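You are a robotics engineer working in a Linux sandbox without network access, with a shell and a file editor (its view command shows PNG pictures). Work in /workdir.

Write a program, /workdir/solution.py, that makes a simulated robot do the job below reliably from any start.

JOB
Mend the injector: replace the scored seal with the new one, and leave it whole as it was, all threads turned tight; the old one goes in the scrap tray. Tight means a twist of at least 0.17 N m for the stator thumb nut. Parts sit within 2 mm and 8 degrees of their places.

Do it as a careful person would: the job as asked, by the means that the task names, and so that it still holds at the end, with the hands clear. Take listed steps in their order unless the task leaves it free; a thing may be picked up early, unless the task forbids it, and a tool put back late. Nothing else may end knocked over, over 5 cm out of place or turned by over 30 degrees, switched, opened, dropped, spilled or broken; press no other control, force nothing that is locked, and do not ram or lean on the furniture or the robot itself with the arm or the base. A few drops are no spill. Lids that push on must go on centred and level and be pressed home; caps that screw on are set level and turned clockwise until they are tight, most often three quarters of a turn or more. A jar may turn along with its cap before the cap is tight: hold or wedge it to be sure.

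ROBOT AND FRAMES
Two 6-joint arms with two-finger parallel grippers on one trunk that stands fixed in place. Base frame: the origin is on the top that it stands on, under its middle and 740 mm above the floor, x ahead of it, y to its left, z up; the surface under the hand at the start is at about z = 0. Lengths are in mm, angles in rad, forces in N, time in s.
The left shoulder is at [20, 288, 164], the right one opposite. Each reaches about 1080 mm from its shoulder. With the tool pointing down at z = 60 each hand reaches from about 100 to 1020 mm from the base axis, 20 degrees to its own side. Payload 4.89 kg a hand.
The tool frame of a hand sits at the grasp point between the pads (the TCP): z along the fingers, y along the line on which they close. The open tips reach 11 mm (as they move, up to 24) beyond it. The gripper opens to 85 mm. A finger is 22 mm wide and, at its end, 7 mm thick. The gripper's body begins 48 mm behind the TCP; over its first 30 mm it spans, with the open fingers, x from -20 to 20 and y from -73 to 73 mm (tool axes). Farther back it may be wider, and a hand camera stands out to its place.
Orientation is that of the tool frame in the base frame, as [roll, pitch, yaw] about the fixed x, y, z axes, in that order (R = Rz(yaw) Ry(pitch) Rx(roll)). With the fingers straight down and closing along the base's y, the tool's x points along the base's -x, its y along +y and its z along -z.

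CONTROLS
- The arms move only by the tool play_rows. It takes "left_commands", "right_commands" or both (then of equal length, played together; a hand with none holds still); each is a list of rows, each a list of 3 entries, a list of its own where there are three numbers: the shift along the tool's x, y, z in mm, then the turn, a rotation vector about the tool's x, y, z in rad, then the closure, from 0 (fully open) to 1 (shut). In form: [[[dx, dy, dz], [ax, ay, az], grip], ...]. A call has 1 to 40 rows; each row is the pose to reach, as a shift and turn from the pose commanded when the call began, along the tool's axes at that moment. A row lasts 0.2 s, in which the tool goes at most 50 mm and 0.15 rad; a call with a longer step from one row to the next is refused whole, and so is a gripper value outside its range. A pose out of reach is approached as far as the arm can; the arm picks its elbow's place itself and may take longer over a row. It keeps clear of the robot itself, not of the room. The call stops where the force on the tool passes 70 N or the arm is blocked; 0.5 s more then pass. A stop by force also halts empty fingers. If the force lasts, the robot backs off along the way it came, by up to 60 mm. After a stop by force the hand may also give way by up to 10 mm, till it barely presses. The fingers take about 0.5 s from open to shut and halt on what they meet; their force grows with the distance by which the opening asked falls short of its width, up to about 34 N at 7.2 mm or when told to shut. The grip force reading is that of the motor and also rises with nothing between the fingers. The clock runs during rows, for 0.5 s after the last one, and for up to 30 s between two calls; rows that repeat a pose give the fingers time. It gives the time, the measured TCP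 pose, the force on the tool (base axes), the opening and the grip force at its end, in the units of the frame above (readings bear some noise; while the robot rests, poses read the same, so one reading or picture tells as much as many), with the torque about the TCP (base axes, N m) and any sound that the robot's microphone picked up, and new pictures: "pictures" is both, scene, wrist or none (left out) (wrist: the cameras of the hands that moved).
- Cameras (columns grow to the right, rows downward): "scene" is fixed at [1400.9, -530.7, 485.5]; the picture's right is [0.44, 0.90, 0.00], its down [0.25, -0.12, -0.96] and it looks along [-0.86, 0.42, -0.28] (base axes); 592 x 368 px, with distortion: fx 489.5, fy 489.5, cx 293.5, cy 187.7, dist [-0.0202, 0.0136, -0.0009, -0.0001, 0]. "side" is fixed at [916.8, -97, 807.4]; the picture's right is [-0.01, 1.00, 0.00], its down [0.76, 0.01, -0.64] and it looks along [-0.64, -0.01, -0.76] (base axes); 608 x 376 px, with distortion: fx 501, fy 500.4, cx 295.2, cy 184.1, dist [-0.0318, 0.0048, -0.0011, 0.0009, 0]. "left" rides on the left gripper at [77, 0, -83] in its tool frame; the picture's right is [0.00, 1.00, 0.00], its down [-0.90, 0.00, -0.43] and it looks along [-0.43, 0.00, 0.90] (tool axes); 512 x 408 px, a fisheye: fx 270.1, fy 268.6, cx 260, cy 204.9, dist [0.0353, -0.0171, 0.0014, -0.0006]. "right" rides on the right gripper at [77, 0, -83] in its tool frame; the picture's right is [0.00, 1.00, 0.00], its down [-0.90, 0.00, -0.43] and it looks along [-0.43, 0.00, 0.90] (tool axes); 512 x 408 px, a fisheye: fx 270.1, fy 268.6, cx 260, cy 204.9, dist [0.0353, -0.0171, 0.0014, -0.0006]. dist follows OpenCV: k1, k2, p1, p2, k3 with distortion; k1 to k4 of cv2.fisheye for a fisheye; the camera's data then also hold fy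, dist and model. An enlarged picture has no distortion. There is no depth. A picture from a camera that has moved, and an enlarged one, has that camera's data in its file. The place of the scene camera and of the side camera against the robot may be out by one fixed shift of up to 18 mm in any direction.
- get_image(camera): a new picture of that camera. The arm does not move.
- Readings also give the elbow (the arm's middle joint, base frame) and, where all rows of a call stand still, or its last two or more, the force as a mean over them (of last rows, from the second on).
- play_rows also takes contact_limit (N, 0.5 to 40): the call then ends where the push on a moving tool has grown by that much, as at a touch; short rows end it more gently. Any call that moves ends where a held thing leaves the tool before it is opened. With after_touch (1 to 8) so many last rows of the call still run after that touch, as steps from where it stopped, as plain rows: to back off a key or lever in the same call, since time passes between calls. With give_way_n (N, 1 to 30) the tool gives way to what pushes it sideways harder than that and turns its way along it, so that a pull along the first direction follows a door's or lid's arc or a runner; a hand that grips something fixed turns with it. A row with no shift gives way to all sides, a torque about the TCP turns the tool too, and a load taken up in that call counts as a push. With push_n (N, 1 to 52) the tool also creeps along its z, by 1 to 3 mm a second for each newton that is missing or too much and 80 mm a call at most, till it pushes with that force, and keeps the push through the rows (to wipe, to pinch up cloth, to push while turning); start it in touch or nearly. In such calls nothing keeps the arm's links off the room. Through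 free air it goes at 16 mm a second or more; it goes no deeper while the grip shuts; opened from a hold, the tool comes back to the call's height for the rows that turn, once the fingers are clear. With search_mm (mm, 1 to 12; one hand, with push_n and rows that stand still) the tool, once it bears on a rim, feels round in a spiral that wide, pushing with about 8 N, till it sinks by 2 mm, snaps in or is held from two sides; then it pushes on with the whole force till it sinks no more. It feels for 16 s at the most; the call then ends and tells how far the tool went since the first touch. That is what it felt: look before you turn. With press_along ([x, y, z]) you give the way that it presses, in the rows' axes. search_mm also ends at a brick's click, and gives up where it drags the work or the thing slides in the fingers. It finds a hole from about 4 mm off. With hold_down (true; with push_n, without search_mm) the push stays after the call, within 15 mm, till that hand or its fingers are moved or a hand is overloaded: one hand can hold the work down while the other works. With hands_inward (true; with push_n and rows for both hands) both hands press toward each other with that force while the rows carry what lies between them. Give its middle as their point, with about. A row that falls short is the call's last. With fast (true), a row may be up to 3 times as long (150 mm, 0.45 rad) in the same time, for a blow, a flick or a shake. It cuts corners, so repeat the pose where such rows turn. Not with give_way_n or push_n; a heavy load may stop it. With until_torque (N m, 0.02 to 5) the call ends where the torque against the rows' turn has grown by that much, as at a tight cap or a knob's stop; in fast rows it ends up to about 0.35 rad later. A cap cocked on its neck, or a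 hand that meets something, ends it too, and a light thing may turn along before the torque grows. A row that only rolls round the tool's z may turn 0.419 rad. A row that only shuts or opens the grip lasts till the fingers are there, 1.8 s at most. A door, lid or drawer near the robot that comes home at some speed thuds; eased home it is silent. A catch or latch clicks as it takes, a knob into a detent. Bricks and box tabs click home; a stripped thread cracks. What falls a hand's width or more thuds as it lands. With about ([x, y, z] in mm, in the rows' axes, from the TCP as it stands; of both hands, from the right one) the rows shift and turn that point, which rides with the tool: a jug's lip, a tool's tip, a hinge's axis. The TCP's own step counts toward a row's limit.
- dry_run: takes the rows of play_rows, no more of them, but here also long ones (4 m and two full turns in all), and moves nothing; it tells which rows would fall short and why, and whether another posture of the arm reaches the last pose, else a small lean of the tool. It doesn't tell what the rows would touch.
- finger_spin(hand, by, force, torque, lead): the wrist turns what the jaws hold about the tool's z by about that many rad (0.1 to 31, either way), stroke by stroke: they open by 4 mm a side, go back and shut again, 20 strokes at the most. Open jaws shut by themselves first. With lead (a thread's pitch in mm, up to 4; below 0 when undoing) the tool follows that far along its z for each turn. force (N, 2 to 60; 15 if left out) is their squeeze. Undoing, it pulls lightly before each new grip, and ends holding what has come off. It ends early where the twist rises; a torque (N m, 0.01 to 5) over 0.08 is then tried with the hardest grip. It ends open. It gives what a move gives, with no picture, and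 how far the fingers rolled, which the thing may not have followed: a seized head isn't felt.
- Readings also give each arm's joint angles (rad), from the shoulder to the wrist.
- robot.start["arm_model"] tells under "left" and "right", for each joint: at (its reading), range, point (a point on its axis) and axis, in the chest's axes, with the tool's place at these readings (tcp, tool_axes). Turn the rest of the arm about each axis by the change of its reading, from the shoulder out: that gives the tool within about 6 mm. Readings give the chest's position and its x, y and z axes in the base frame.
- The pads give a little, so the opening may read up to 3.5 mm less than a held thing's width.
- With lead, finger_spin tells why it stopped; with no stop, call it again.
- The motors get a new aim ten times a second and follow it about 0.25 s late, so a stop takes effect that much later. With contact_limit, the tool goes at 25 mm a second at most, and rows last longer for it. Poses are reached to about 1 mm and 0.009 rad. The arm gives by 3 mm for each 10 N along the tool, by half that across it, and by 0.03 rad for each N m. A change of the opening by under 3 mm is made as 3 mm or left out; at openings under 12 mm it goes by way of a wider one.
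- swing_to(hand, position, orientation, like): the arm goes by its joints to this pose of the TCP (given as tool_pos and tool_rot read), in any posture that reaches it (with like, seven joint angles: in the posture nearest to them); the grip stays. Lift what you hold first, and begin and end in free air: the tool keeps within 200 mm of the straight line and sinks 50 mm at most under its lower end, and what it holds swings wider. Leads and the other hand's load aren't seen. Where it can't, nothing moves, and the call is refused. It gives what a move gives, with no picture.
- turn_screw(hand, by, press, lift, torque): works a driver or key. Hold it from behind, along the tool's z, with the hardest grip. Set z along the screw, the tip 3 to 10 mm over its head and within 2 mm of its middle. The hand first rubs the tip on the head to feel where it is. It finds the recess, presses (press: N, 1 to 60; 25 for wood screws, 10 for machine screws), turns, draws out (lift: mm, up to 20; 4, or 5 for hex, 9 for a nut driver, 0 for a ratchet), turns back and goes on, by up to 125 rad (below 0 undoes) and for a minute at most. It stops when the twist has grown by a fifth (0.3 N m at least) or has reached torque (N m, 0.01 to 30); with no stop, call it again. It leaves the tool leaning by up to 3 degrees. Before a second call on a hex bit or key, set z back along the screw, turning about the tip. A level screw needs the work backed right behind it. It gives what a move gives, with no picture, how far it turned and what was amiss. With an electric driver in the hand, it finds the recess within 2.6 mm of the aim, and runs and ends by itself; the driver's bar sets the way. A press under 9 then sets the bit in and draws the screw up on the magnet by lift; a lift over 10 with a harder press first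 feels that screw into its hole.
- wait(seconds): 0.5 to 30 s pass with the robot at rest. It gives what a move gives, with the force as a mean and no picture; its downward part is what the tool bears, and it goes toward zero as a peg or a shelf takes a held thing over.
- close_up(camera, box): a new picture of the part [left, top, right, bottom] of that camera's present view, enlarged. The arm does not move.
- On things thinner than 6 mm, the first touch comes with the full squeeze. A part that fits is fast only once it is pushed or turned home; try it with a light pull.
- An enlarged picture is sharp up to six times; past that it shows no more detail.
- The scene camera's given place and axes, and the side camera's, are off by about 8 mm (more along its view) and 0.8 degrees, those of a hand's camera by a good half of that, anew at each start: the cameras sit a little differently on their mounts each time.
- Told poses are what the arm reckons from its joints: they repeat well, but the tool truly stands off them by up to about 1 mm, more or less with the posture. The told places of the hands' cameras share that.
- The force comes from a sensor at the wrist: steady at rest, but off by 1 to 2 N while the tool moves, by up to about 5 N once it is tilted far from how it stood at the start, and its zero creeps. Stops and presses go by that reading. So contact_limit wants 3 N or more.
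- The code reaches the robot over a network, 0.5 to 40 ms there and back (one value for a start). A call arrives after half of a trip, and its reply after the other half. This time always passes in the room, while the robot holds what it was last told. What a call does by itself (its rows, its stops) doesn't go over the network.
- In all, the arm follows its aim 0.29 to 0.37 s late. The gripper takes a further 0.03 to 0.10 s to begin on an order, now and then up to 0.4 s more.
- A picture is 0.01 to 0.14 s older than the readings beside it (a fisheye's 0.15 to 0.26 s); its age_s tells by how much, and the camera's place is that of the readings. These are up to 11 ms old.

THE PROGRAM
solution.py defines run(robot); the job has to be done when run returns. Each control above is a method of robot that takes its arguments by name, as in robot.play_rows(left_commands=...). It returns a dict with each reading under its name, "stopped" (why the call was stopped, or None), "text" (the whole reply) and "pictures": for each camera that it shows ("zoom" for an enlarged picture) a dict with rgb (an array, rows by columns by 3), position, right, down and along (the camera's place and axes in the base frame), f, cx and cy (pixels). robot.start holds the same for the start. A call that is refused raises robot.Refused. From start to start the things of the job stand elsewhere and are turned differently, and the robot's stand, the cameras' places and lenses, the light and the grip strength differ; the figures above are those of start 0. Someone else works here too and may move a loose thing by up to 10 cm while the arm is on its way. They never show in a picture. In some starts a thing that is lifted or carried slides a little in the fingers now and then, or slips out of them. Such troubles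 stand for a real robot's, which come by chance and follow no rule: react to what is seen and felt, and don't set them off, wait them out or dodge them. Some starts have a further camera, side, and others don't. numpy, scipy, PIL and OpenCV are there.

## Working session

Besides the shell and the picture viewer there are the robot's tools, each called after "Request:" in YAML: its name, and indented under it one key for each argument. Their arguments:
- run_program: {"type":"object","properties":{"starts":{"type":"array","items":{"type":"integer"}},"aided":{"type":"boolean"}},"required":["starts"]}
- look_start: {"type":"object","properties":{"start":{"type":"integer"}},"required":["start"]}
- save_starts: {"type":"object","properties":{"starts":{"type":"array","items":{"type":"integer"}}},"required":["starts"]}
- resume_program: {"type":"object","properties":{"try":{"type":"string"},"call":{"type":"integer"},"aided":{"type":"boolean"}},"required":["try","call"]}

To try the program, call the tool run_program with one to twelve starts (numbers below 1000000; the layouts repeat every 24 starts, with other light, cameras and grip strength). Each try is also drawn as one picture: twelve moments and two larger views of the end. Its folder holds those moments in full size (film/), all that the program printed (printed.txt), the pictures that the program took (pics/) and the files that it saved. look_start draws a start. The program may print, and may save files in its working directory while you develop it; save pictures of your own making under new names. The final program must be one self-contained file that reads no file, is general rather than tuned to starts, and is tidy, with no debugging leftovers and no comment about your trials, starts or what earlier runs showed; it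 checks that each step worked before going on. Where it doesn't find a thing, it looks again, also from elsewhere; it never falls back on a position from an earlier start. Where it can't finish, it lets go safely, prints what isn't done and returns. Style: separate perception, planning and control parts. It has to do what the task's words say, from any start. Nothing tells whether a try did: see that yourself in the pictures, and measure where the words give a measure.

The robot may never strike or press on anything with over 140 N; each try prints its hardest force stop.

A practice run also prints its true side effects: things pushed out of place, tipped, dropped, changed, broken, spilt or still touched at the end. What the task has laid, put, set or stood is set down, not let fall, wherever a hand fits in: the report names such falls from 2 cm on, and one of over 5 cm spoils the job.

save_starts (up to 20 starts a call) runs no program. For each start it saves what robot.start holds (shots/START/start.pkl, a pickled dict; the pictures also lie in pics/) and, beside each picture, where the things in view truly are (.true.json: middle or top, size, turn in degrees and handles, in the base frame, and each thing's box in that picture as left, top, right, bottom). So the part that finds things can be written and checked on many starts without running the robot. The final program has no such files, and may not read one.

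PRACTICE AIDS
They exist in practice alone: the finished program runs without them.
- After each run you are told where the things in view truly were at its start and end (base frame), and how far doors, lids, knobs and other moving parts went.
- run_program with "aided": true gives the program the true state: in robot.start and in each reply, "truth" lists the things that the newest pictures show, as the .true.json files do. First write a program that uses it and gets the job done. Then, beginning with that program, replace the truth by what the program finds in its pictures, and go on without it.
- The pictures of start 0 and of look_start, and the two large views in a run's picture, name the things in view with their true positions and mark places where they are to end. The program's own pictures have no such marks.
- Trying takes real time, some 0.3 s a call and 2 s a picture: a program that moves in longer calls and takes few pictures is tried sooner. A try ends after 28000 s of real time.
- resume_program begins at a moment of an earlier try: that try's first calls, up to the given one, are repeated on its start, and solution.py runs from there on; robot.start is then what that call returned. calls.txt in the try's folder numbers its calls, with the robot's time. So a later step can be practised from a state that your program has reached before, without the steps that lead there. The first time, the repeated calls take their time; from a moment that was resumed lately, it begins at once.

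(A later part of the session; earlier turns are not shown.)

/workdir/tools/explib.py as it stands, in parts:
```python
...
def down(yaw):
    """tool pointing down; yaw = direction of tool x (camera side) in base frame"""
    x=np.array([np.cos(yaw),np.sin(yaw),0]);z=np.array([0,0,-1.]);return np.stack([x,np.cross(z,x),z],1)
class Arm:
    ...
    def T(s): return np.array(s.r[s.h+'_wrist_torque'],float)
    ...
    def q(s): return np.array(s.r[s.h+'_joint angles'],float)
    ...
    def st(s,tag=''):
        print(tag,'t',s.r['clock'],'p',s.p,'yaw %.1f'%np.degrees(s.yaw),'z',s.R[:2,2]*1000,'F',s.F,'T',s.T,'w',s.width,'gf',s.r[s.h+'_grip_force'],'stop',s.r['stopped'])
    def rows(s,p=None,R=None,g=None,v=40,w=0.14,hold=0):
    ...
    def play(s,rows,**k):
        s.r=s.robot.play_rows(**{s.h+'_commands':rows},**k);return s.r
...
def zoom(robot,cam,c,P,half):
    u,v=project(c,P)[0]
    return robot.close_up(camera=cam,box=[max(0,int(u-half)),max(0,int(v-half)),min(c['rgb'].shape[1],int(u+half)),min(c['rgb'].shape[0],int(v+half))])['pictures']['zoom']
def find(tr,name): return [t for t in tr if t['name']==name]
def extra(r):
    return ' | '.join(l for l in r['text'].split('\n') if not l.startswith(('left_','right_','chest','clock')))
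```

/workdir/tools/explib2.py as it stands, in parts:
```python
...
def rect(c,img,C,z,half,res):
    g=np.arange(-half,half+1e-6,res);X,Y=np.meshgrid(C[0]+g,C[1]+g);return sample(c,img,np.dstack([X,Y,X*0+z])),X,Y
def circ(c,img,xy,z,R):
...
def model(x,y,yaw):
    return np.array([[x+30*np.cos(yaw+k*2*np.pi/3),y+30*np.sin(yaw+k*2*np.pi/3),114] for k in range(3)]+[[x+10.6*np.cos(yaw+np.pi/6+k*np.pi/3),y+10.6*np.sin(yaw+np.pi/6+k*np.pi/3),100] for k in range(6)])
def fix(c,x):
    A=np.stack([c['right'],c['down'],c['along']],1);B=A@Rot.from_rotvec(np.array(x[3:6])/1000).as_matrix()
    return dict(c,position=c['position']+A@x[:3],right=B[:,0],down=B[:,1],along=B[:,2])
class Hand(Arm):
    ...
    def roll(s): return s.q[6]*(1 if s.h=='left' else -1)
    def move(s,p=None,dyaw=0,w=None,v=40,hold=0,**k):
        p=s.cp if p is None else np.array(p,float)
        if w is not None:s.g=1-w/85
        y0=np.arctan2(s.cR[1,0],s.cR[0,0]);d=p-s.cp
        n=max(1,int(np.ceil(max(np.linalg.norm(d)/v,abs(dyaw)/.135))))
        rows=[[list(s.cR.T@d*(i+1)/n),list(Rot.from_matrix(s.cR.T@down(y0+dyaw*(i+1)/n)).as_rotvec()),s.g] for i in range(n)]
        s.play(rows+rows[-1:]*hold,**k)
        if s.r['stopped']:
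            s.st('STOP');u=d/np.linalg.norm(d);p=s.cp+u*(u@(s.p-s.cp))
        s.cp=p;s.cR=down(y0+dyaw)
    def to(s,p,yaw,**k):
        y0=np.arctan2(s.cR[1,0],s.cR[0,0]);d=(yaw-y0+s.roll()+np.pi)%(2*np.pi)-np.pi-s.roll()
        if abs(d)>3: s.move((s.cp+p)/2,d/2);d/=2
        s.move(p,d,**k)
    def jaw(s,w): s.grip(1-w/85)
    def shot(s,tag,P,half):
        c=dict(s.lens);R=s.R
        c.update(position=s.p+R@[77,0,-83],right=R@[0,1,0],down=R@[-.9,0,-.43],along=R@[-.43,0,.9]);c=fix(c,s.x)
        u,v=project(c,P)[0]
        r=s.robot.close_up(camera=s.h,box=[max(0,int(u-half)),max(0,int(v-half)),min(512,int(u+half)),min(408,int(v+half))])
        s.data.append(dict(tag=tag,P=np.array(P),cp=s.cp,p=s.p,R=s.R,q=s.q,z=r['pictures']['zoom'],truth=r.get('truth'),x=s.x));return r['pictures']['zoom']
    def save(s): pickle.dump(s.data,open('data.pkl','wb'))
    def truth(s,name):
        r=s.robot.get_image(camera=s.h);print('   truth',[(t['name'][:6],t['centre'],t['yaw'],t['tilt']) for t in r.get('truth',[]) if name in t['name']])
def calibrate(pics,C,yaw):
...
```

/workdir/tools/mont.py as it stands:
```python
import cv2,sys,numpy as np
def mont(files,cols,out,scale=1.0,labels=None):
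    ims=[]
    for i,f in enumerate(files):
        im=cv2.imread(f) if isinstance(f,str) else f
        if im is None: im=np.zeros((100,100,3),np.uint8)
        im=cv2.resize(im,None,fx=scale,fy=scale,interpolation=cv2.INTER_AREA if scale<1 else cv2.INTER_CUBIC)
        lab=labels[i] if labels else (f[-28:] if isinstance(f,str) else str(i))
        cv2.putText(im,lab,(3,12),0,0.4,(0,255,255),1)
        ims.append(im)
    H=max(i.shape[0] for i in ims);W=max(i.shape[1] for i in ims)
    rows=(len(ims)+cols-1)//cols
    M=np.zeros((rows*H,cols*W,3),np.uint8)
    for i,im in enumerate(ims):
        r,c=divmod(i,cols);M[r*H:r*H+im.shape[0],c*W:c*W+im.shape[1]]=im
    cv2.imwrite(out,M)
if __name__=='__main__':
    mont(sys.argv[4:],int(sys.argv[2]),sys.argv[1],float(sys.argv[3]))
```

View /workdir/view/a.jpg

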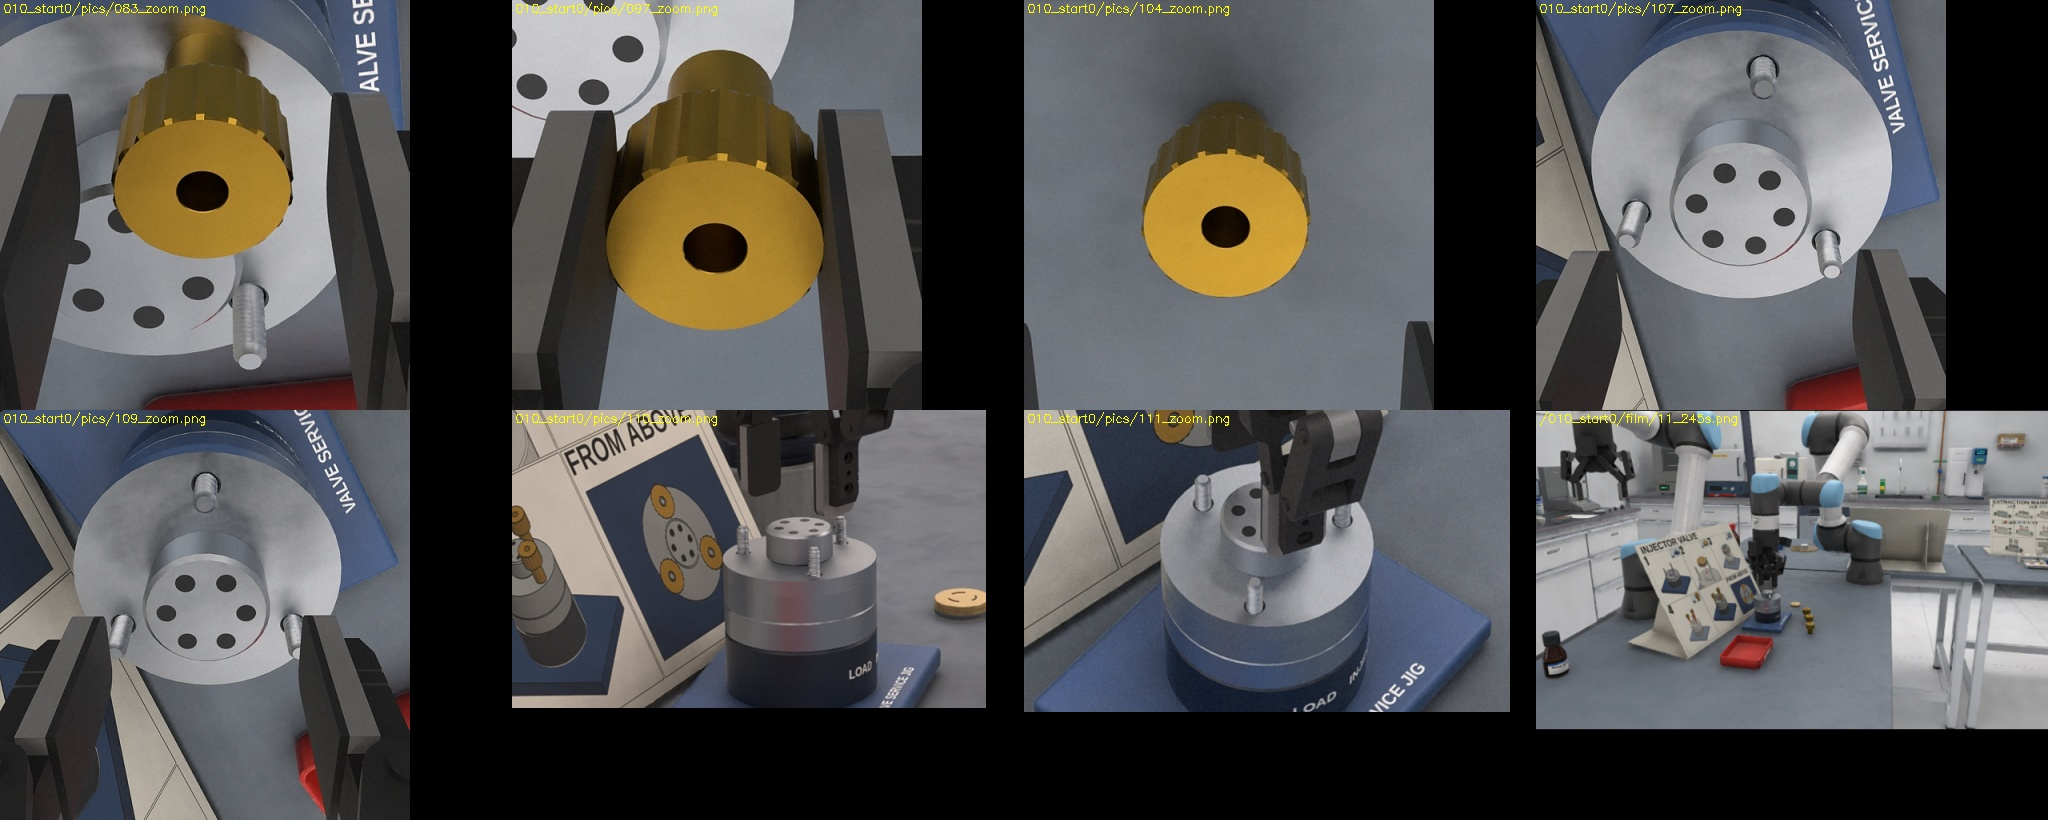

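```bash
cd /workdir
cat > exp.py <<'E'
def run(robot):
    t0=time.time()
    x=np.array([3.43,-1.14,10.25,4.84,-0.84,6.97,317.45,-104.16,4.05]);C=x[6:8];yaw=x[8]
    S=np.array([217,36,9.]);T=np.array([497,-231,4.]);SP=np.array([430,-115.])
    b=Hand(robot,'right');b.move([451,-333,420],0.4,v=15);b.move([560,-345,520])
    a=Hand(robot,'left');a.x=x[:6];a.g=1-46/85;a.cR=down(a.yaw)
    try:
        y=a.yaw;G=C+2.5*a.cR[:2,0]
        a.move([*G,130],w=42);a.move([*G,110],v=4,contact_limit=5,hold=2);a.st('at');a.shot('atstator',[*C,95],110)
        a.jaw(24);a.st('grip');a.move([*G,116],v=2,hold=3);a.st('lift');a.move([*G,150],v=5,contact_limit=15,hold=3);a.st('lift')
        a.move([*G,160],hold=2);a.shot('heldstator',[*C,140],110);a.truth('s')
        zoom(robot,'scene',robot.start['pictures']['scene'] if 'scene' in robot.start['pictures'] else robot.get_image(camera='scene')['pictures']['scene'],[*C,100],30)
        a.move([*SP,170]);a.move([*SP,56]);a.move([*SP,42],v=1.5,contact_limit=4,hold=2);a.st('set');a.jaw(46)
        a.move([*SP,100],hold=2);a.shot('tablestator',[*SP,30],90);a.move([*SP,150])
        a.move([*C,150],hold=2);a.shot('oldseal',[*C,80],75)
        a.move([*(C-30*a.cR[:2,0]),130],hold=2);a.shot('oldseal',[*C,80],90)
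        tr=a.data[-1]['truth'];o=find(tr,'scored seal')[0];print(o);z=o['foot_top_z'][0]+24.5
        a.move([*G,130],w=42);a.move([*G,z],v=4,contact_limit=5,hold=2);a.st('at');a.shot('atseal',[*C,z-15],60)
        a.jaw(25);a.st('grip')
        for i in range(4):a.move(a.cp+[0,0,2],v=2,hold=2);a.st('lift')
        a.move([*G,140],v=6,contact_limit=15,hold=2);a.shot('heldold',[*C,124],60)
        a.move([*T[:2],150]);a.move([*T[:2],100],hold=2);a.shot('tray',T,130);a.move([*T[:2],40]);a.move([*T[:2],20],v=2,contact_limit=4);a.jaw(42);a.move([*T[:2],150])
        a.move([*C,150],hold=2);a.shot('bare',[*C,80],75)
        a.move([*(C-30*a.cR[:2,0]),130],hold=2);a.shot('bare',[*C,80],90)
        a.move([*C,130],1.05,hold=2);a.shot('bare',[*C,70],45)
        a.move([*C,130],-2.1,hold=2);a.shot('bare',[*C,70],45)
        zoom(robot,'scene',robot.get_image(camera='scene')['pictures']['scene'],[*C,70],30)
    finally: a.save()
E
cat tools/explib.py tools/explib2.py exp.py > solution.py
```

```text
(no output)
```

Request:
resume_program:
  try: "010_start0"
  call: 85
  aided: true

```text
start 0: the program crashed; ended at 260 s after 13 calls; force stops 0; side effects: iv stator is still touched; picture: runs/011_start0/film.png
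truly, at the start (base frame, mm): new seal middle [217.0, 36.0, 4.0], turned 21.0 degrees; valve stator middle [317.0, -105.0, 81.0], turned 142.0 degrees; stator thumb nut middle [299.0, -128.0, 99.0], turned 142.0 degrees; stator thumb nut middle [347.0, -109.0, 99.0], turned 142.0 degrees; stator thumb nut middle [306.0, -77.0, 99.0], turned 142.0 degrees; scrap top [497.0, -231.0, 4.0], turned 142.0 degrees; leaflet middle [242.0, -275.0, 133.0], turned 131.0 degrees; scrap tray middle [497.0, -231.0, 13.0], turned 142.0 degrees; injector body middle [317.0, -105.0, 49.0], turned 142.0 degrees
truly, at the end (base frame, mm): new seal middle [217.0, 36.0, 4.0], turned 21.0 degrees; valve stator middle [317.0, -104.0, 131.0], turned 142.0 degrees; stator thumb nut middle [331.0, 19.0, 15.0], turned 95.0 degrees; stator thumb nut middle [386.0, -1.0, 15.0], turned 101.0 degrees; stator thumb nut middle [440.0, -26.0, 15.0], turned 96.0 degrees; scored seal middle [317.0, -104.0, 71.0], turned 142.0 degrees; scrap top [497.0, -231.0, 4.0], turned 142.0 degrees; injector body middle [317.0, -104.0, 49.0], turned 142.0 degrees; leaflet middle [242.0, -274.0, 133.0], turned 131.0 degrees; scrap tray middle [497.0, -231.0, 13.0], turned 142.0 degrees
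at t 253.1 p [ 316.2 -101.5  109.7] yaw 112.5 z [ 1.53 -4.78] F [0.4 0.  0. ] T [0.03 0.04 0.01] w 41.9 gf 0.0 stop None
grip t 254.2 p [ 316.1 -101.4  109.9] yaw 112.6 z [ 1.16 -3.85] F [0.  0.7 0. ] T [0.   0.12 0.01] w 33.6 gf 31.5 stop None
lift t 256.0 p [ 316.5 -101.5  114.7] yaw 112.5 z [ 0.44 -5.23] F [ 0.5  0.6 -6. ] T [-0.05  0.07 -0.02] w 33.6 gf 31.1 stop None
lift t 258.6 p [ 316.5 -101.4  149.9] yaw 112.5 z [ 0.44 -5.23] F [ 0.5  0.2 -5.8] T [ 0.    0.06 -0.02] w 33.6 gf 31.0 stop None
Traceback (most recent call last):
  File "solution.py", line 132, in run
    a.move([*G,160],hold=2);a.shot('heldstator',[*C,140],110);a.truth('s')
                                                              ~~~~~~~^^^^^
  File "solution.py", line 106, in truth
    r=s.robot.get_image(camera=s.h);print('   truth',[(t['name'][:6],t['centre'],t['yaw'],t['tilt']) for t in r.get('truth',[]) if name in t['name']])
                                                                     ~^^^^^^^^^^
KeyError: 'centre'
```

```bash
cd /workdir; sed -i "s/if name in t\['name'\]\])/if name in t['name'] and 'centre' in t])/" tools/explib2.py; cat tools/explib.py tools/explib2.py exp.py > solution.py
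```

```text
(no output)
```

Request:
resume_program:
  try: "010_start0"
  call: 85
  aided: true

```text
start 0: the program ran to its end; ended at 302 s after 53 calls; force stops 0; side effects: none; picture: runs/012_start0/film.png
truly, at the start (base frame, mm): new seal middle [217.0, 36.0, 4.0], turned 21.0 degrees; valve stator middle [317.0, -105.0, 81.0], turned 142.0 degrees; stator thumb nut middle [299.0, -128.0, 99.0], turned 142.0 degrees; stator thumb nut middle [347.0, -109.0, 99.0], turned 142.0 degrees; stator thumb nut middle [306.0, -77.0, 99.0], turned 142.0 degrees; scrap top [497.0, -231.0, 4.0], turned 142.0 degrees; leaflet middle [242.0, -275.0, 133.0], turned 131.0 degrees; scrap tray middle [497.0, -231.0, 13.0], turned 142.0 degrees; injector body middle [317.0, -105.0, 49.0], turned 142.0 degrees
truly, at the end (base frame, mm): new seal middle [217.0, 36.0, 4.0], turned 21.0 degrees; valve stator middle [431.0, -118.0, 27.0], turned 146.0 degrees; stator thumb nut middle [331.0, 19.0, 15.0], turned 95.0 degrees; stator thumb nut middle [386.0, -1.0, 15.0], turned 101.0 degrees; stator thumb nut middle [440.0, -26.0, 15.0], turned 96.0 degrees; scored seal middle [497.0, -234.0, 8.0], turned 142.0 degrees; scrap top [497.0, -231.0, 4.0], turned 142.0 degrees; injector body middle [317.0, -104.0, 49.0], turned 142.0 degrees; leaflet middle [242.0, -274.0, 133.0], turned 131.0 degrees; scrap tray middle [497.0, -231.0, 13.0], turned 142.0 degrees
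 [ 1.53 -4.78] F [0.7 0.  0.1] T [0.03 0.08 0.01] w 41.9 gf 0.0 stop None
grip t 254.1 p [ 316.7 -101.5  110.1] yaw 112.5 z [ 0.44 -5.23] F [-0.1  1.8  0.3] T [-0.02  0.    0.01] w 33.6 gf 31.6 stop None
lift t 255.9 p [ 316.4 -101.4  114. ] yaw 112.5 z [ 0.44 -5.23] F [ 0.3  0.5 -5.3] T [-0.03  0.06 -0.01] w 33.6 gf 31.3 stop None
lift t 258.6 p [ 316.7 -101.6  150.3] yaw 112.5 z [ 0.44 -5.23] F [ 0.4  0.3 -5.9] T [-0.01  0.05 -0.02] w 33.6 gf 31.3 stop None
   truth [('new se', [217.0, 36.0, 4.0], 21.0, 0), ('valve ', [317.0, -104.0, 131.0], 142.0, 0), ('stator', [331.0, 19.0, 15.0], 95.0, 0), ('stator', [386.0, -1.0, 15.0], 101.0, 0), ('stator', [440.0, -26.0, 15.0], 96.0, 0), ('scrap ', [497.0, -231.0, 13.0], 142.0, 0)]
STOP t 263.4 p [ 430.5 -116.    59.7] yaw 112.6 z [ 0.45 -5.23] F [ 0.8  0.1 -3.4] T [-0.12  0.02  0.03] w 33.6 gf 31.1 stop stopped in row 3 (left hand): the force on the tool changed by as much as was asked; the commanded pose now lies on the row's line, as far along as the tool got
set t 263.4 p [ 430.5 -116.    59.7] yaw 112.6 z [ 0.45 -5.23] F [ 0.8  0.1 -3.4] T [-0.12  0.02  0.03] w 33.6 gf 31.1 stop stopped in row 3 (left hand): the force on the tool changed by as much as was asked; the commanded pose now lies on the row's line, as far along as the tool got
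{'name': 'scored seal', 'centre': [317.0, -104.0, 71.0], 'size': [32.0, 32.0, 9.0], 'yaw': 142.0, 'tilt': 0, 'foot_top_z': [67.0, 76.0]}
at t 274.2 p [ 316.7 -101.8   91.1] yaw 112.1 z [-1.68  2.56] F [ 0.   0.1 -0.3] T [-0.01  0.    0.  ] w 41.9 gf 0.0 stop None
grip t 275.2 p [ 316.6 -101.9   91.3] yaw 112.1 z [-1.68  2.56] F [-0.5  0.5  2.4] T [0.04 0.06 0.  ] w 32.0 gf 26.5 stop None
lift t 276.4 p [ 316.5 -101.9   91.3] yaw 112.1 z [-1.68  2.56] F [ 0.1  0.  -2.9] T [-0.03 -0.02  0.01] w 32.0 gf 26.6 stop None
lift t 277.6 p [ 316.5 -101.9   91.4] yaw 112.1 z [0.72 2.45] F [ 0.6 -0.6 -9.4] T [ 0.   -0.04  0.01] w 32.0 gf 26.1 stop None
lift t 278.9 p [ 316.6 -102.    93.1] yaw 112.1 z [-4.46  1.43] F [  0.4   1.  -12.8] T [-0.12  0.08  0.  ] w 32.0 gf 26.3 stop None
lift t 280.1 p [ 316.4 -102.1   99.7] yaw 112.1 z [-0.2   2.08] F [ 0.2  0.3 -0.6] T [-0.02  0.03 -0.01] w 32.0 gf 26.5 stop None
STOP t 289.0 p [ 496.6 -231.5   30.9] yaw 112.1 z [-0.58  3.  ] F [0.5 0.2 0.1] T [-0.01  0.06  0.03] w 32.0 gf 27.0 stop stopped in row 7 (left hand): the force on the tool changed by as much as was asked; the commanded pose now lies on the row's line, as far along as the tool got
```

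```bash
cd /workdir; python3 tools/mont.py view/a.jpg 4 0.75 $(ls runs/012_start0/pics/*zoom.png | tail -13 | head -8) $(ls runs/012_start0/pics/*zoom.png | tail -4); python3 -c "
import pickle
for d in pickle.load(open('runs/012_start0/data.pkl','rb'))[2:4]: print(d['tag'],[t for t in d['truth'] if t['name']=='valve stator'])"; tail -1 runs/012_start0/calls.txt
```

```text
tablestator [{'name': 'valve stator', 'centre': [431.0, -118.0, 27.0], 'size': [78.0, 78.0, 38.0], 'yaw': 146.0, 'tilt': 13, 'foot_top_z': [0.0, 55.0]}]
oldseal [{'name': 'valve stator', 'centre': [431.0, -118.0, 27.0], 'size': [78.0, 78.0, 38.0], 'yaw': 146.0, 'tilt': 13, 'foot_top_z': [0.0, 55.0]}]
138 301.6 s close_up
```

View /workdir/view/a.jpg

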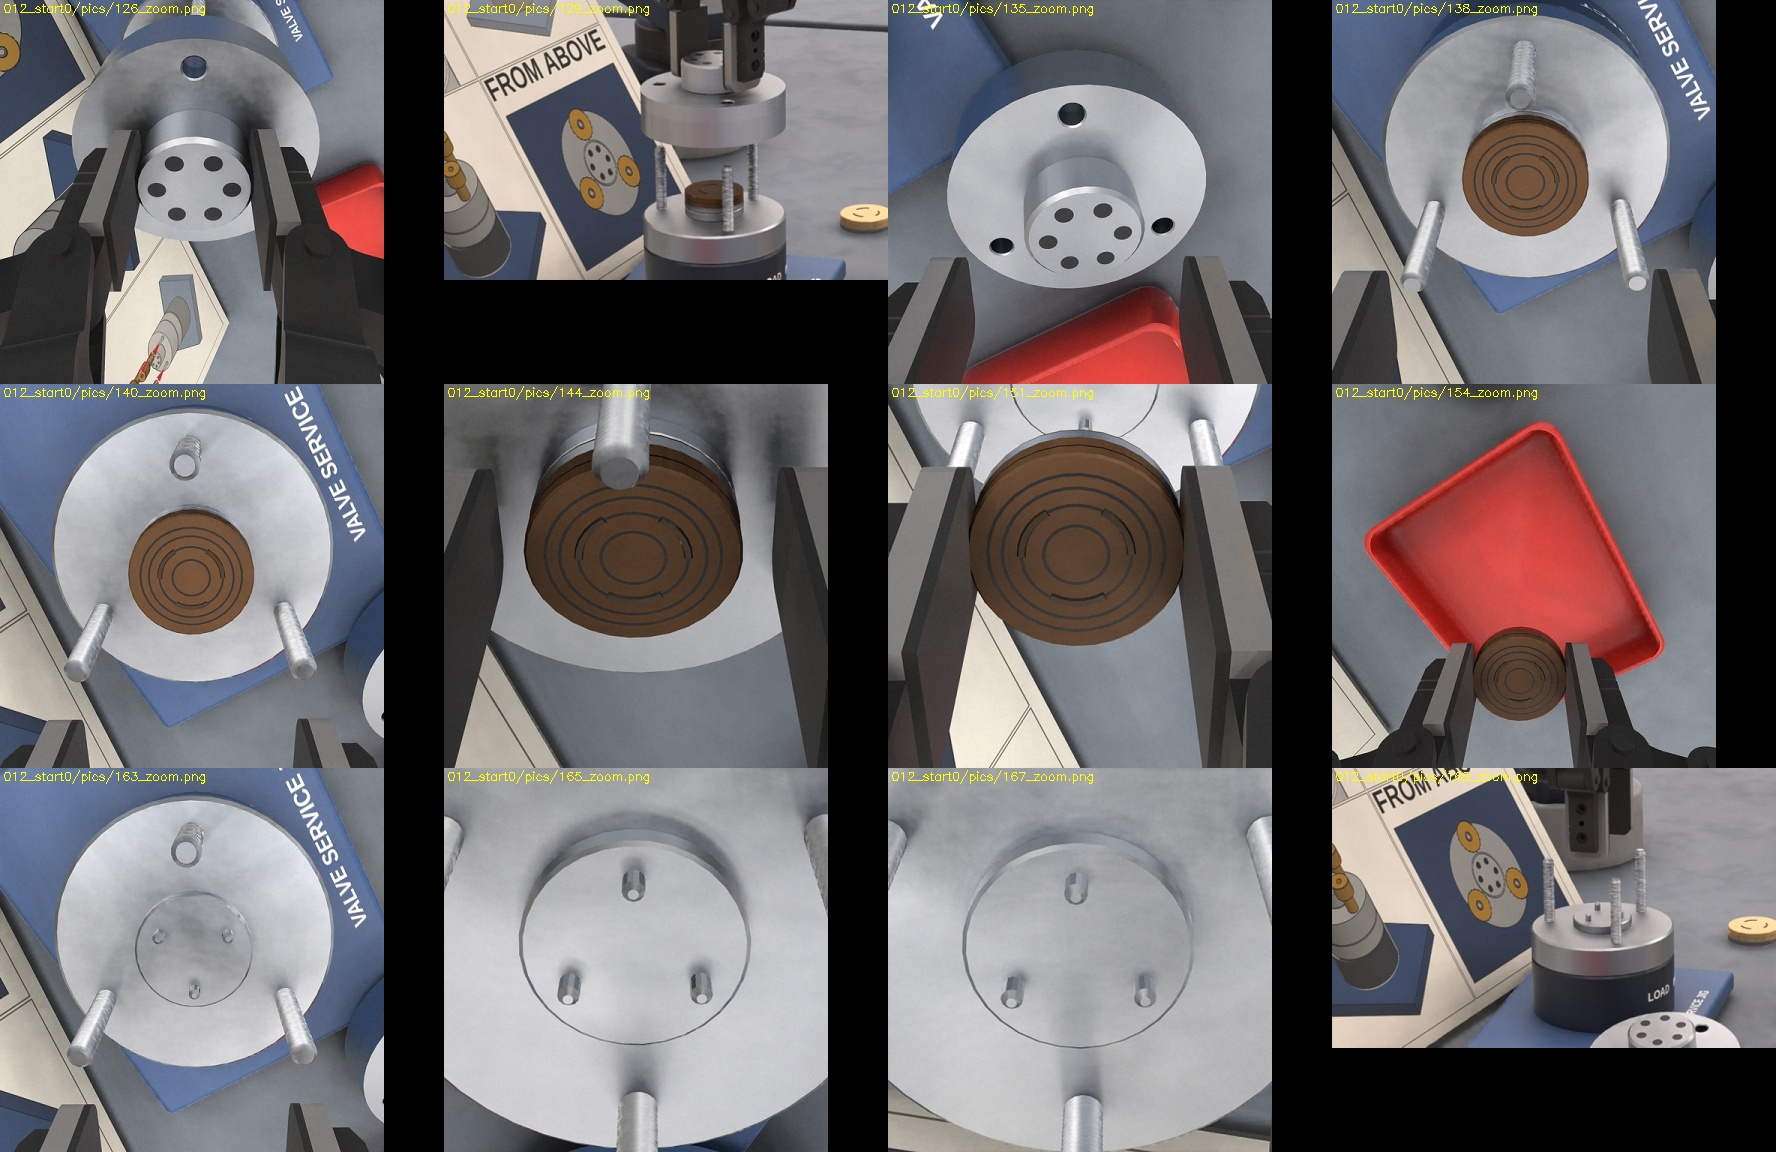

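```bash
cd /workdir
cat >> tools/explib2.py <<'E'
def seal_pose(c,P,half=30):
    img=c['rgb'].astype(np.float32);im,X,Y=rect(c,img,P,P[2],half,.1)
    m=(im[...,0]-im[...,2])/(im[...,0]+im[...,2]+10)>.15
    l,n=ndi.label(m);m=ndi.binary_fill_holes(l==np.argmax(np.bincount(l.ravel())[1:])+1);d=ndi.distance_transform_edt(m);j=np.unravel_index(d.argmax(),d.shape)
    inner=np.hypot(X-X[j],Y-Y[j])<12.5;g=im[...,0];dark=inner&(g<.7*np.median(g[inner]))
    l,n=ndi.label(dark);ids=np.argsort(-np.bincount(l.ravel())[1:])[:3]+1
    Q=np.array([X[l==i].mean()+1j*Y[l==i].mean() for i in ids]);c0=Q.mean();ang=np.angle(((Q-c0)**3).sum())/3
    print('  seal',np.round(c0,2),np.degrees(ang).round(1),abs(Q-c0));return np.array([c0.real,c0.imag]),ang
def stator_pose(c,P,yaw):
    img=c['rgb'][...,0].astype(np.float32);M=model(P[0],P[1],yaw)[3:];sc=0
    for Q in M:
        im,X,Y=rect(c,np.log(img+8),Q,P[2],8,.25);sc=sc+ndi.gaussian_filter(im,14)-ndi.gaussian_filter(im,6)
    j=np.unravel_index(sc.argmax(),sc.shape);off=np.array([X[j]-Q[0],Y[j]-Q[1]])
    Q=np.array([circ(c,img,q[:2]+off,P[2],2.6)[0]@[1,1j] for q in M]);c0=Q.mean();ang=yaw+np.angle(((Q-c0)/((M[:,:2]-P[:2])@[1,1j])).sum())
    print('  stator',np.round(c0,2),np.degrees(ang).round(1),abs(Q-c0).mean());return np.array([c0.real,c0.imag]),ang
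def nut_pose(c,P):
    img=c['rgb'][...,0].astype(np.float32);im,X,Y=rect(c,np.log(img+8),P,P[2],7,.25);sc=ndi.gaussian_filter(im,18)-ndi.gaussian_filter(im,8)
    j=np.unravel_index(sc.argmax(),sc.shape);o=circ(c,img,np.array([X[j],Y[j]]),P[2],3.4);print('  nut',o);return o[0]
def wrap(a,p=2*np.pi): return (a+p/2)%p-p/2
E
sed -i "s/'stop',s.r\['stopped'\])/(s.r['stopped'] or '')[:70])/" tools/explib.py; sed -i "s/s.st('STOP');//" tools/explib2.py
cat > exp.py <<'E'
def run(robot):
    x=np.array([3.43,-1.14,10.25,4.84,-0.84,6.97,317.45,-104.16,4.05]);C=x[6:8];yaw=x[8]
    S=np.array([217,36,9.]);T=np.array([497,-231,4.]);SP=np.array([480,-100.]);spots=[(331,19.5),(385.5,0),(440,-25.5)]
    b=Hand(robot,'right');b.move([451,-333,420],0.4,v=15);b.move([560,-345,520])
    a=Hand(robot,'left');a.x=x[:6];a.g=1-46/85;a.cR=down(a.yaw)
    see=lambda tag,P,h:fix(a.shot(tag,P,h),a.x)
    try:
        C,yaw2=stator_pose(see('stator',[*C,100],60),np.r_[C,100],yaw)
        y=a.yaw;G=C+2.5*a.cR[:2,0]
        a.move([*G,130],w=42);a.move([*G,110],v=4,contact_limit=5)
        a.jaw(24);a.move([*G,150],v=5,contact_limit=15)
        a.move([*SP,160]);a.move([*SP,56]);a.move([*SP,42],v=1.5,contact_limit=4,hold=2);a.st('set');a.jaw(46);a.move([*SP,150])
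        a.move([*G,140],w=42);a.move([*G,91.5],v=5,contact_limit=5);a.jaw(24);a.move([*G,140],v=3)
        a.move([*T[:2],150]);a.move([*T[:2],40]);a.move([*T[:2],20],v=2,contact_limit=4);a.jaw(48);a.move([*T[:2],160])
        a.move([*S[:2],160]);a.move([*S[:2],55],hold=2);s,ang=seal_pose(see('newseal',S,55),S)
        dy=wrap(ang+np.pi/3-a.yaw,2*np.pi/3);a.move(None,dy);g=s+2.5*a.cR[:2,0];a.move([*g,35],w=42);a.move([*g,24.5],v=3,contact_limit=4);a.jaw(24);a.st('sealgrip')
        a.move([*g,140]);a.move([*G,140],-dy,hold=2);P=np.r_[C,140-15.5];s,ang=seal_pose(see('heldnew',P,55),P)
        dy=wrap(yaw+np.pi/3-ang,2*np.pi/3);G2=a.cp[:2]+C-s;print('corr',C-s,dy)
        a.move([*G2,130],dy);a.move([*G2,100],v=5,contact_limit=5,hold=2);P=np.r_[C,100-15.5];s,ang=seal_pose(see('heldnew',P,55),P)
        for z in (98,96,94,92,90,88,86,84):a.move([*G2,z],hold=2);a.st('seal %d'%z)
        a.move([*G2,91]);a.jaw(42);a.move([*G2,135],hold=2);a.truth('seal');P=np.r_[C,76];seal_pose(see('seated',P,55),P)
        a.move([*SP,150]);a.move([*SP,90],hold=2);P=np.r_[SP-2.5*a.cR[:2,0],38];s,ang=stator_pose(see('tablestator',P,90),P,yaw);g=s+2.5*a.cR[:2,0]
        a.move([*g,70]);a.move([*g,48],v=5,contact_limit=5);a.jaw(24);a.move([*g,160],v=20);a.move([*G,160],v=20);a.move([*G,152],hold=2)
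        P=np.r_[C,142];s,ang=stator_pose(see('heldstator',P,90),P,yaw);G2=a.cp[:2]+C-s;print('corr',C-s,yaw-ang);a.move([*G2,152],yaw-ang)
        for off in (2,1.5,1,.5):
            a.move([G2[0]+off,G2[1],150]);a.move([G2[0]+off,G2[1],138],v=1.5,contact_limit=8);a.st('stator off %.1f'%off);a.move([G2[0]+off,G2[1],150],v=3)
        a.move([*G2,150]);a.move([*G2,104],v=2,contact_limit=12);a.st('stator');a.jaw(42);a.move([*G2,150],hold=2);a.truth('valve')
        C,_=stator_pose(see('stator',[*C,100],70),np.r_[C,100],yaw);N=model(*C,yaw)[:3]
        for k in range(2):
            a.move([*spots[k],160]);a.move([*spots[k],75],hold=2);P=np.r_[spots[k],30];g=nut_pose(see('nut',P,50),P)
            a.move([*g,60],w=36);a.move([*g,42.5],v=5,contact_limit=5);a.jaw(20);a.move([*g,170]);a.move([*N[k,:2],170]);a.move([*N[k,:2],146],hold=2)
            P=np.r_[N[k,:2],133.5];s=nut_pose(see('heldnut',P,90),P);G2=a.cp[:2]+N[k,:2]-s;print('corr',N[k,:2]-s)
            for off in ((2.5,2,1.5,1,.5) if k==0 else ()):
                a.move([G2[0]+off,G2[1],144]);a.move([G2[0]+off,G2[1],128],v=1.5,contact_limit=5);a.st('nut off %.1f'%off);a.move([G2[0]+off,G2[1],144],v=3,contact_limit=6);a.st('  up')
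            a.move([*G2,144]);a.move([*G2,125],v=1.5,contact_limit=5);a.st('nut on');a.truth('nut')
            cur=a.roll();go,gc=1-34/85,1-20/85
            for i in range(8):
                back=2.85-cur;n=int(np.ceil(abs(back)/.415));dz=.9
                rows=[[[0,0,0],[0,0,0],go]]+[[[0,0,0],[0,0,-back*(j+1)/n],go] for j in range(n)]+[[[0,0,0],[0,0,-back],gc],[[0,0,dz],[0,0,-back],gc]]
                a.play(rows);a.g=gc;m=14 if i<6 else 38
                a.play([[[0,0,0],[0,0,5.7*(j+1)/m],gc] for j in range(m)],until_torque=.1 if k else .06);cur=a.roll();a.st('on %d %.2f'%(i,cur))
                if a.r['stopped']:print(extra(a.r));break
            a.truth('nut');a.jaw(15)
            for i in range(8 if k==0 else 14):
                a.play([[[0,0,0],[0,0,.03 if k==0 else .08],a.g]]*3);a.st('  tight %.3f'%a.roll())
                if 'sound' in a.r['text']:print(extra(a.r))
            a.truth('nut');a.jaw(36);a.cp=a.p;a.cR=down(a.yaw);a.move([*a.cp[:2],160]);a.to(a.cp,y)
    finally: a.save()
E
cat tools/explib.py tools/explib2.py exp.py > solution.py
```

```text
(no output)
```

Request:
resume_program:
  try: "010_start0"
  call: 85
  aided: true

```text
start 0: the program ran to its end; ended at 532 s after 175 calls; force stops 0; side effects: none; picture: runs/013_start0/film.png
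truly, at the start (base frame, mm): new seal middle [217.0, 36.0, 4.0], turned 21.0 degrees; valve stator middle [317.0, -105.0, 81.0], turned 142.0 degrees; stator thumb nut middle [299.0, -128.0, 99.0], turned 142.0 degrees; stator thumb nut middle [347.0, -109.0, 99.0], turned 142.0 degrees; stator thumb nut middle [306.0, -77.0, 99.0], turned 142.0 degrees; scrap top [497.0, -231.0, 4.0], turned 142.0 degrees; leaflet middle [242.0, -275.0, 133.0], turned 131.0 degrees; scrap tray middle [497.0, -231.0, 13.0], turned 142.0 degrees; injector body middle [317.0, -105.0, 49.0], turned 142.0 degrees
truly, at the end (base frame, mm): new seal middle [317.0, -105.0, 71.0], turned 22.0 degrees; valve stator middle [317.0, -104.0, 81.0], turned 142.0 degrees; stator thumb nut middle [299.0, -128.0, 102.0], turned 73.0 degrees; stator thumb nut middle [347.0, -109.0, 99.0], turned 78.0 degrees; stator thumb nut middle [440.0, -26.0, 15.0], turned 96.0 degrees; scored seal middle [498.0, -233.0, 8.0], turned 143.0 degrees; scrap top [497.0, -231.0, 4.0], turned 142.0 degrees; injector body middle [317.0, -105.0, 49.0], turned 142.0 degrees; leaflet middle [242.0, -274.0, 133.0], turned 131.0 degrees; scrap tray middle [497.0, -231.0, 13.0], turned 142.0 degrees
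 F [0.2 0.1 0.5] T [-0.01  0.04  0.  ] w 24.0 gf 19.2 
on 6 -0.65 t 509.2 p [ 346.9 -107.7  126.8] yaw 94.0 z [ 0.76 -4.96] F [0.4 1.2 0.2] T [-0.03  0.07  0.03] w 23.2 gf 18.4 stopped in row 25 (left hand): the torque grew by the amount asked; th
left joints allow a turn about the tool's z of: [2.269, -3.665] | stopped in row 25 (left hand): the torque grew by the amount asked; the commanded pose is now the measured one
   truth [('stator', [299.0, -128.0, 102.0], 73.0, 0), ('stator', [347.0, -109.0, 99.0], 106.0, 0), ('stator', [440.0, -26.0, 15.0], 96.0, 0)]
  tight -0.737 t 511.4 p [ 347.  -107.7  126.8] yaw 89.3 z [ 0.53 -5.01] F [0.2 0.1 0. ] T [0.01 0.02 0.05] w 23.2 gf 32.7 
  tight -0.815 t 512.6 p [ 347.  -107.7  126.8] yaw 84.8 z [ 1.13 -5.12] F [ 1.3 -0.3 -0.3] T [0.06 0.19 0.1 ] w 23.2 gf 33.2 
  tight -0.895 t 513.9 p [ 347.  -107.7  126.8] yaw 80.2 z [ 0.72 -5.2 ] F [ 1.  -0.4 -0.2] T [ 0.08 -0.1   0.08] w 23.2 gf 32.3 
  tight -0.972 t 515.0 p [ 347.1 -107.7  126.7] yaw 75.8 z [ 0.32 -5.24] F [0.6 0.  0.3] T [-0.05  0.07  0.12] w 23.2 gf 32.4 
  tight -1.049 t 516.3 p [ 347.1 -107.7  126.7] yaw 71.5 z [-0.08 -5.25] F [-0.7  1.1  1.3] T [0.02 0.   0.17] w 23.2 gf 32.2 
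  tight -1.129 t 517.5 p [ 347.2 -107.5  126.9] yaw 66.8 z [-0.51 -5.22] F [ 0.4 -0.1 -0.4] T [-0.07 -0.11  0.22] w 23.2 gf 32.9 
  tight -1.208 t 518.7 p [ 347.1 -107.8  126.9] yaw 62.2 z [-0.45 -4.28] F [ 1.  -0.4  0. ] T [0.04 0.07 0.23] w 23.7 gf 32.8 
  tight -1.292 t 519.9 p [ 347.1 -107.8  126.9] yaw 57.5 z [-0.27 -3.39] F [-0.8  0.9  1.5] T [0.15 0.14 0.24] w 23.7 gf 32.9 
  tight -1.368 t 521.1 p [ 347.1 -107.8  126.8] yaw 53.1 z [-0.53 -3.36] F [ 1.2 -0.5 -0.7] T [0.11 0.19 0.2 ] w 24.0 gf 33.4 
  tight -1.449 t 522.3 p [ 347.1 -107.8  126.8] yaw 48.5 z [-0.79 -3.3 ] F [0.2 0.9 0.4] T [0.06 0.18 0.14] w 24.0 gf 33.5 
  tight -1.536 t 523.5 p [ 347.2 -107.8  126.8] yaw 43.5 z [-1.08 -3.22] F [-0.9  1.   0.9] T [-0.03 -0.06  0.12] w 24.0 gf 33.8 
  tight -1.614 t 524.7 p [ 347.2 -107.8  126.8] yaw 39.0 z [-2.11 -3.76] F [-0.3  0.7  0.6] T [-0.06 -0.04  0.07] w 23.7 gf 33.5 
  tight -1.693 t 525.9 p [ 347.3 -107.8  126.8] yaw 34.5 z [-1.57 -3.01] F [ 0.   0.5 -0.2] T [-0.06 -0.02  0.14] w 23.2 gf 32.2 
  tight -1.766 t 527.1 p [ 347.3 -107.8  126.8] yaw 30.3 z [-0.92 -2.38] F [-0.1  1.5  1.5] T [-0.04  0.14  0.23] w 23.2 gf 32.8 
   truth [('stator', [299.0, -128.0, 102.0], 73.0, 0), ('stator', [347.0, -109.0, 99.0], 78.0, 0), ('stator', [440.0, -26.0, 15.0], 96.0, 0)]
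```

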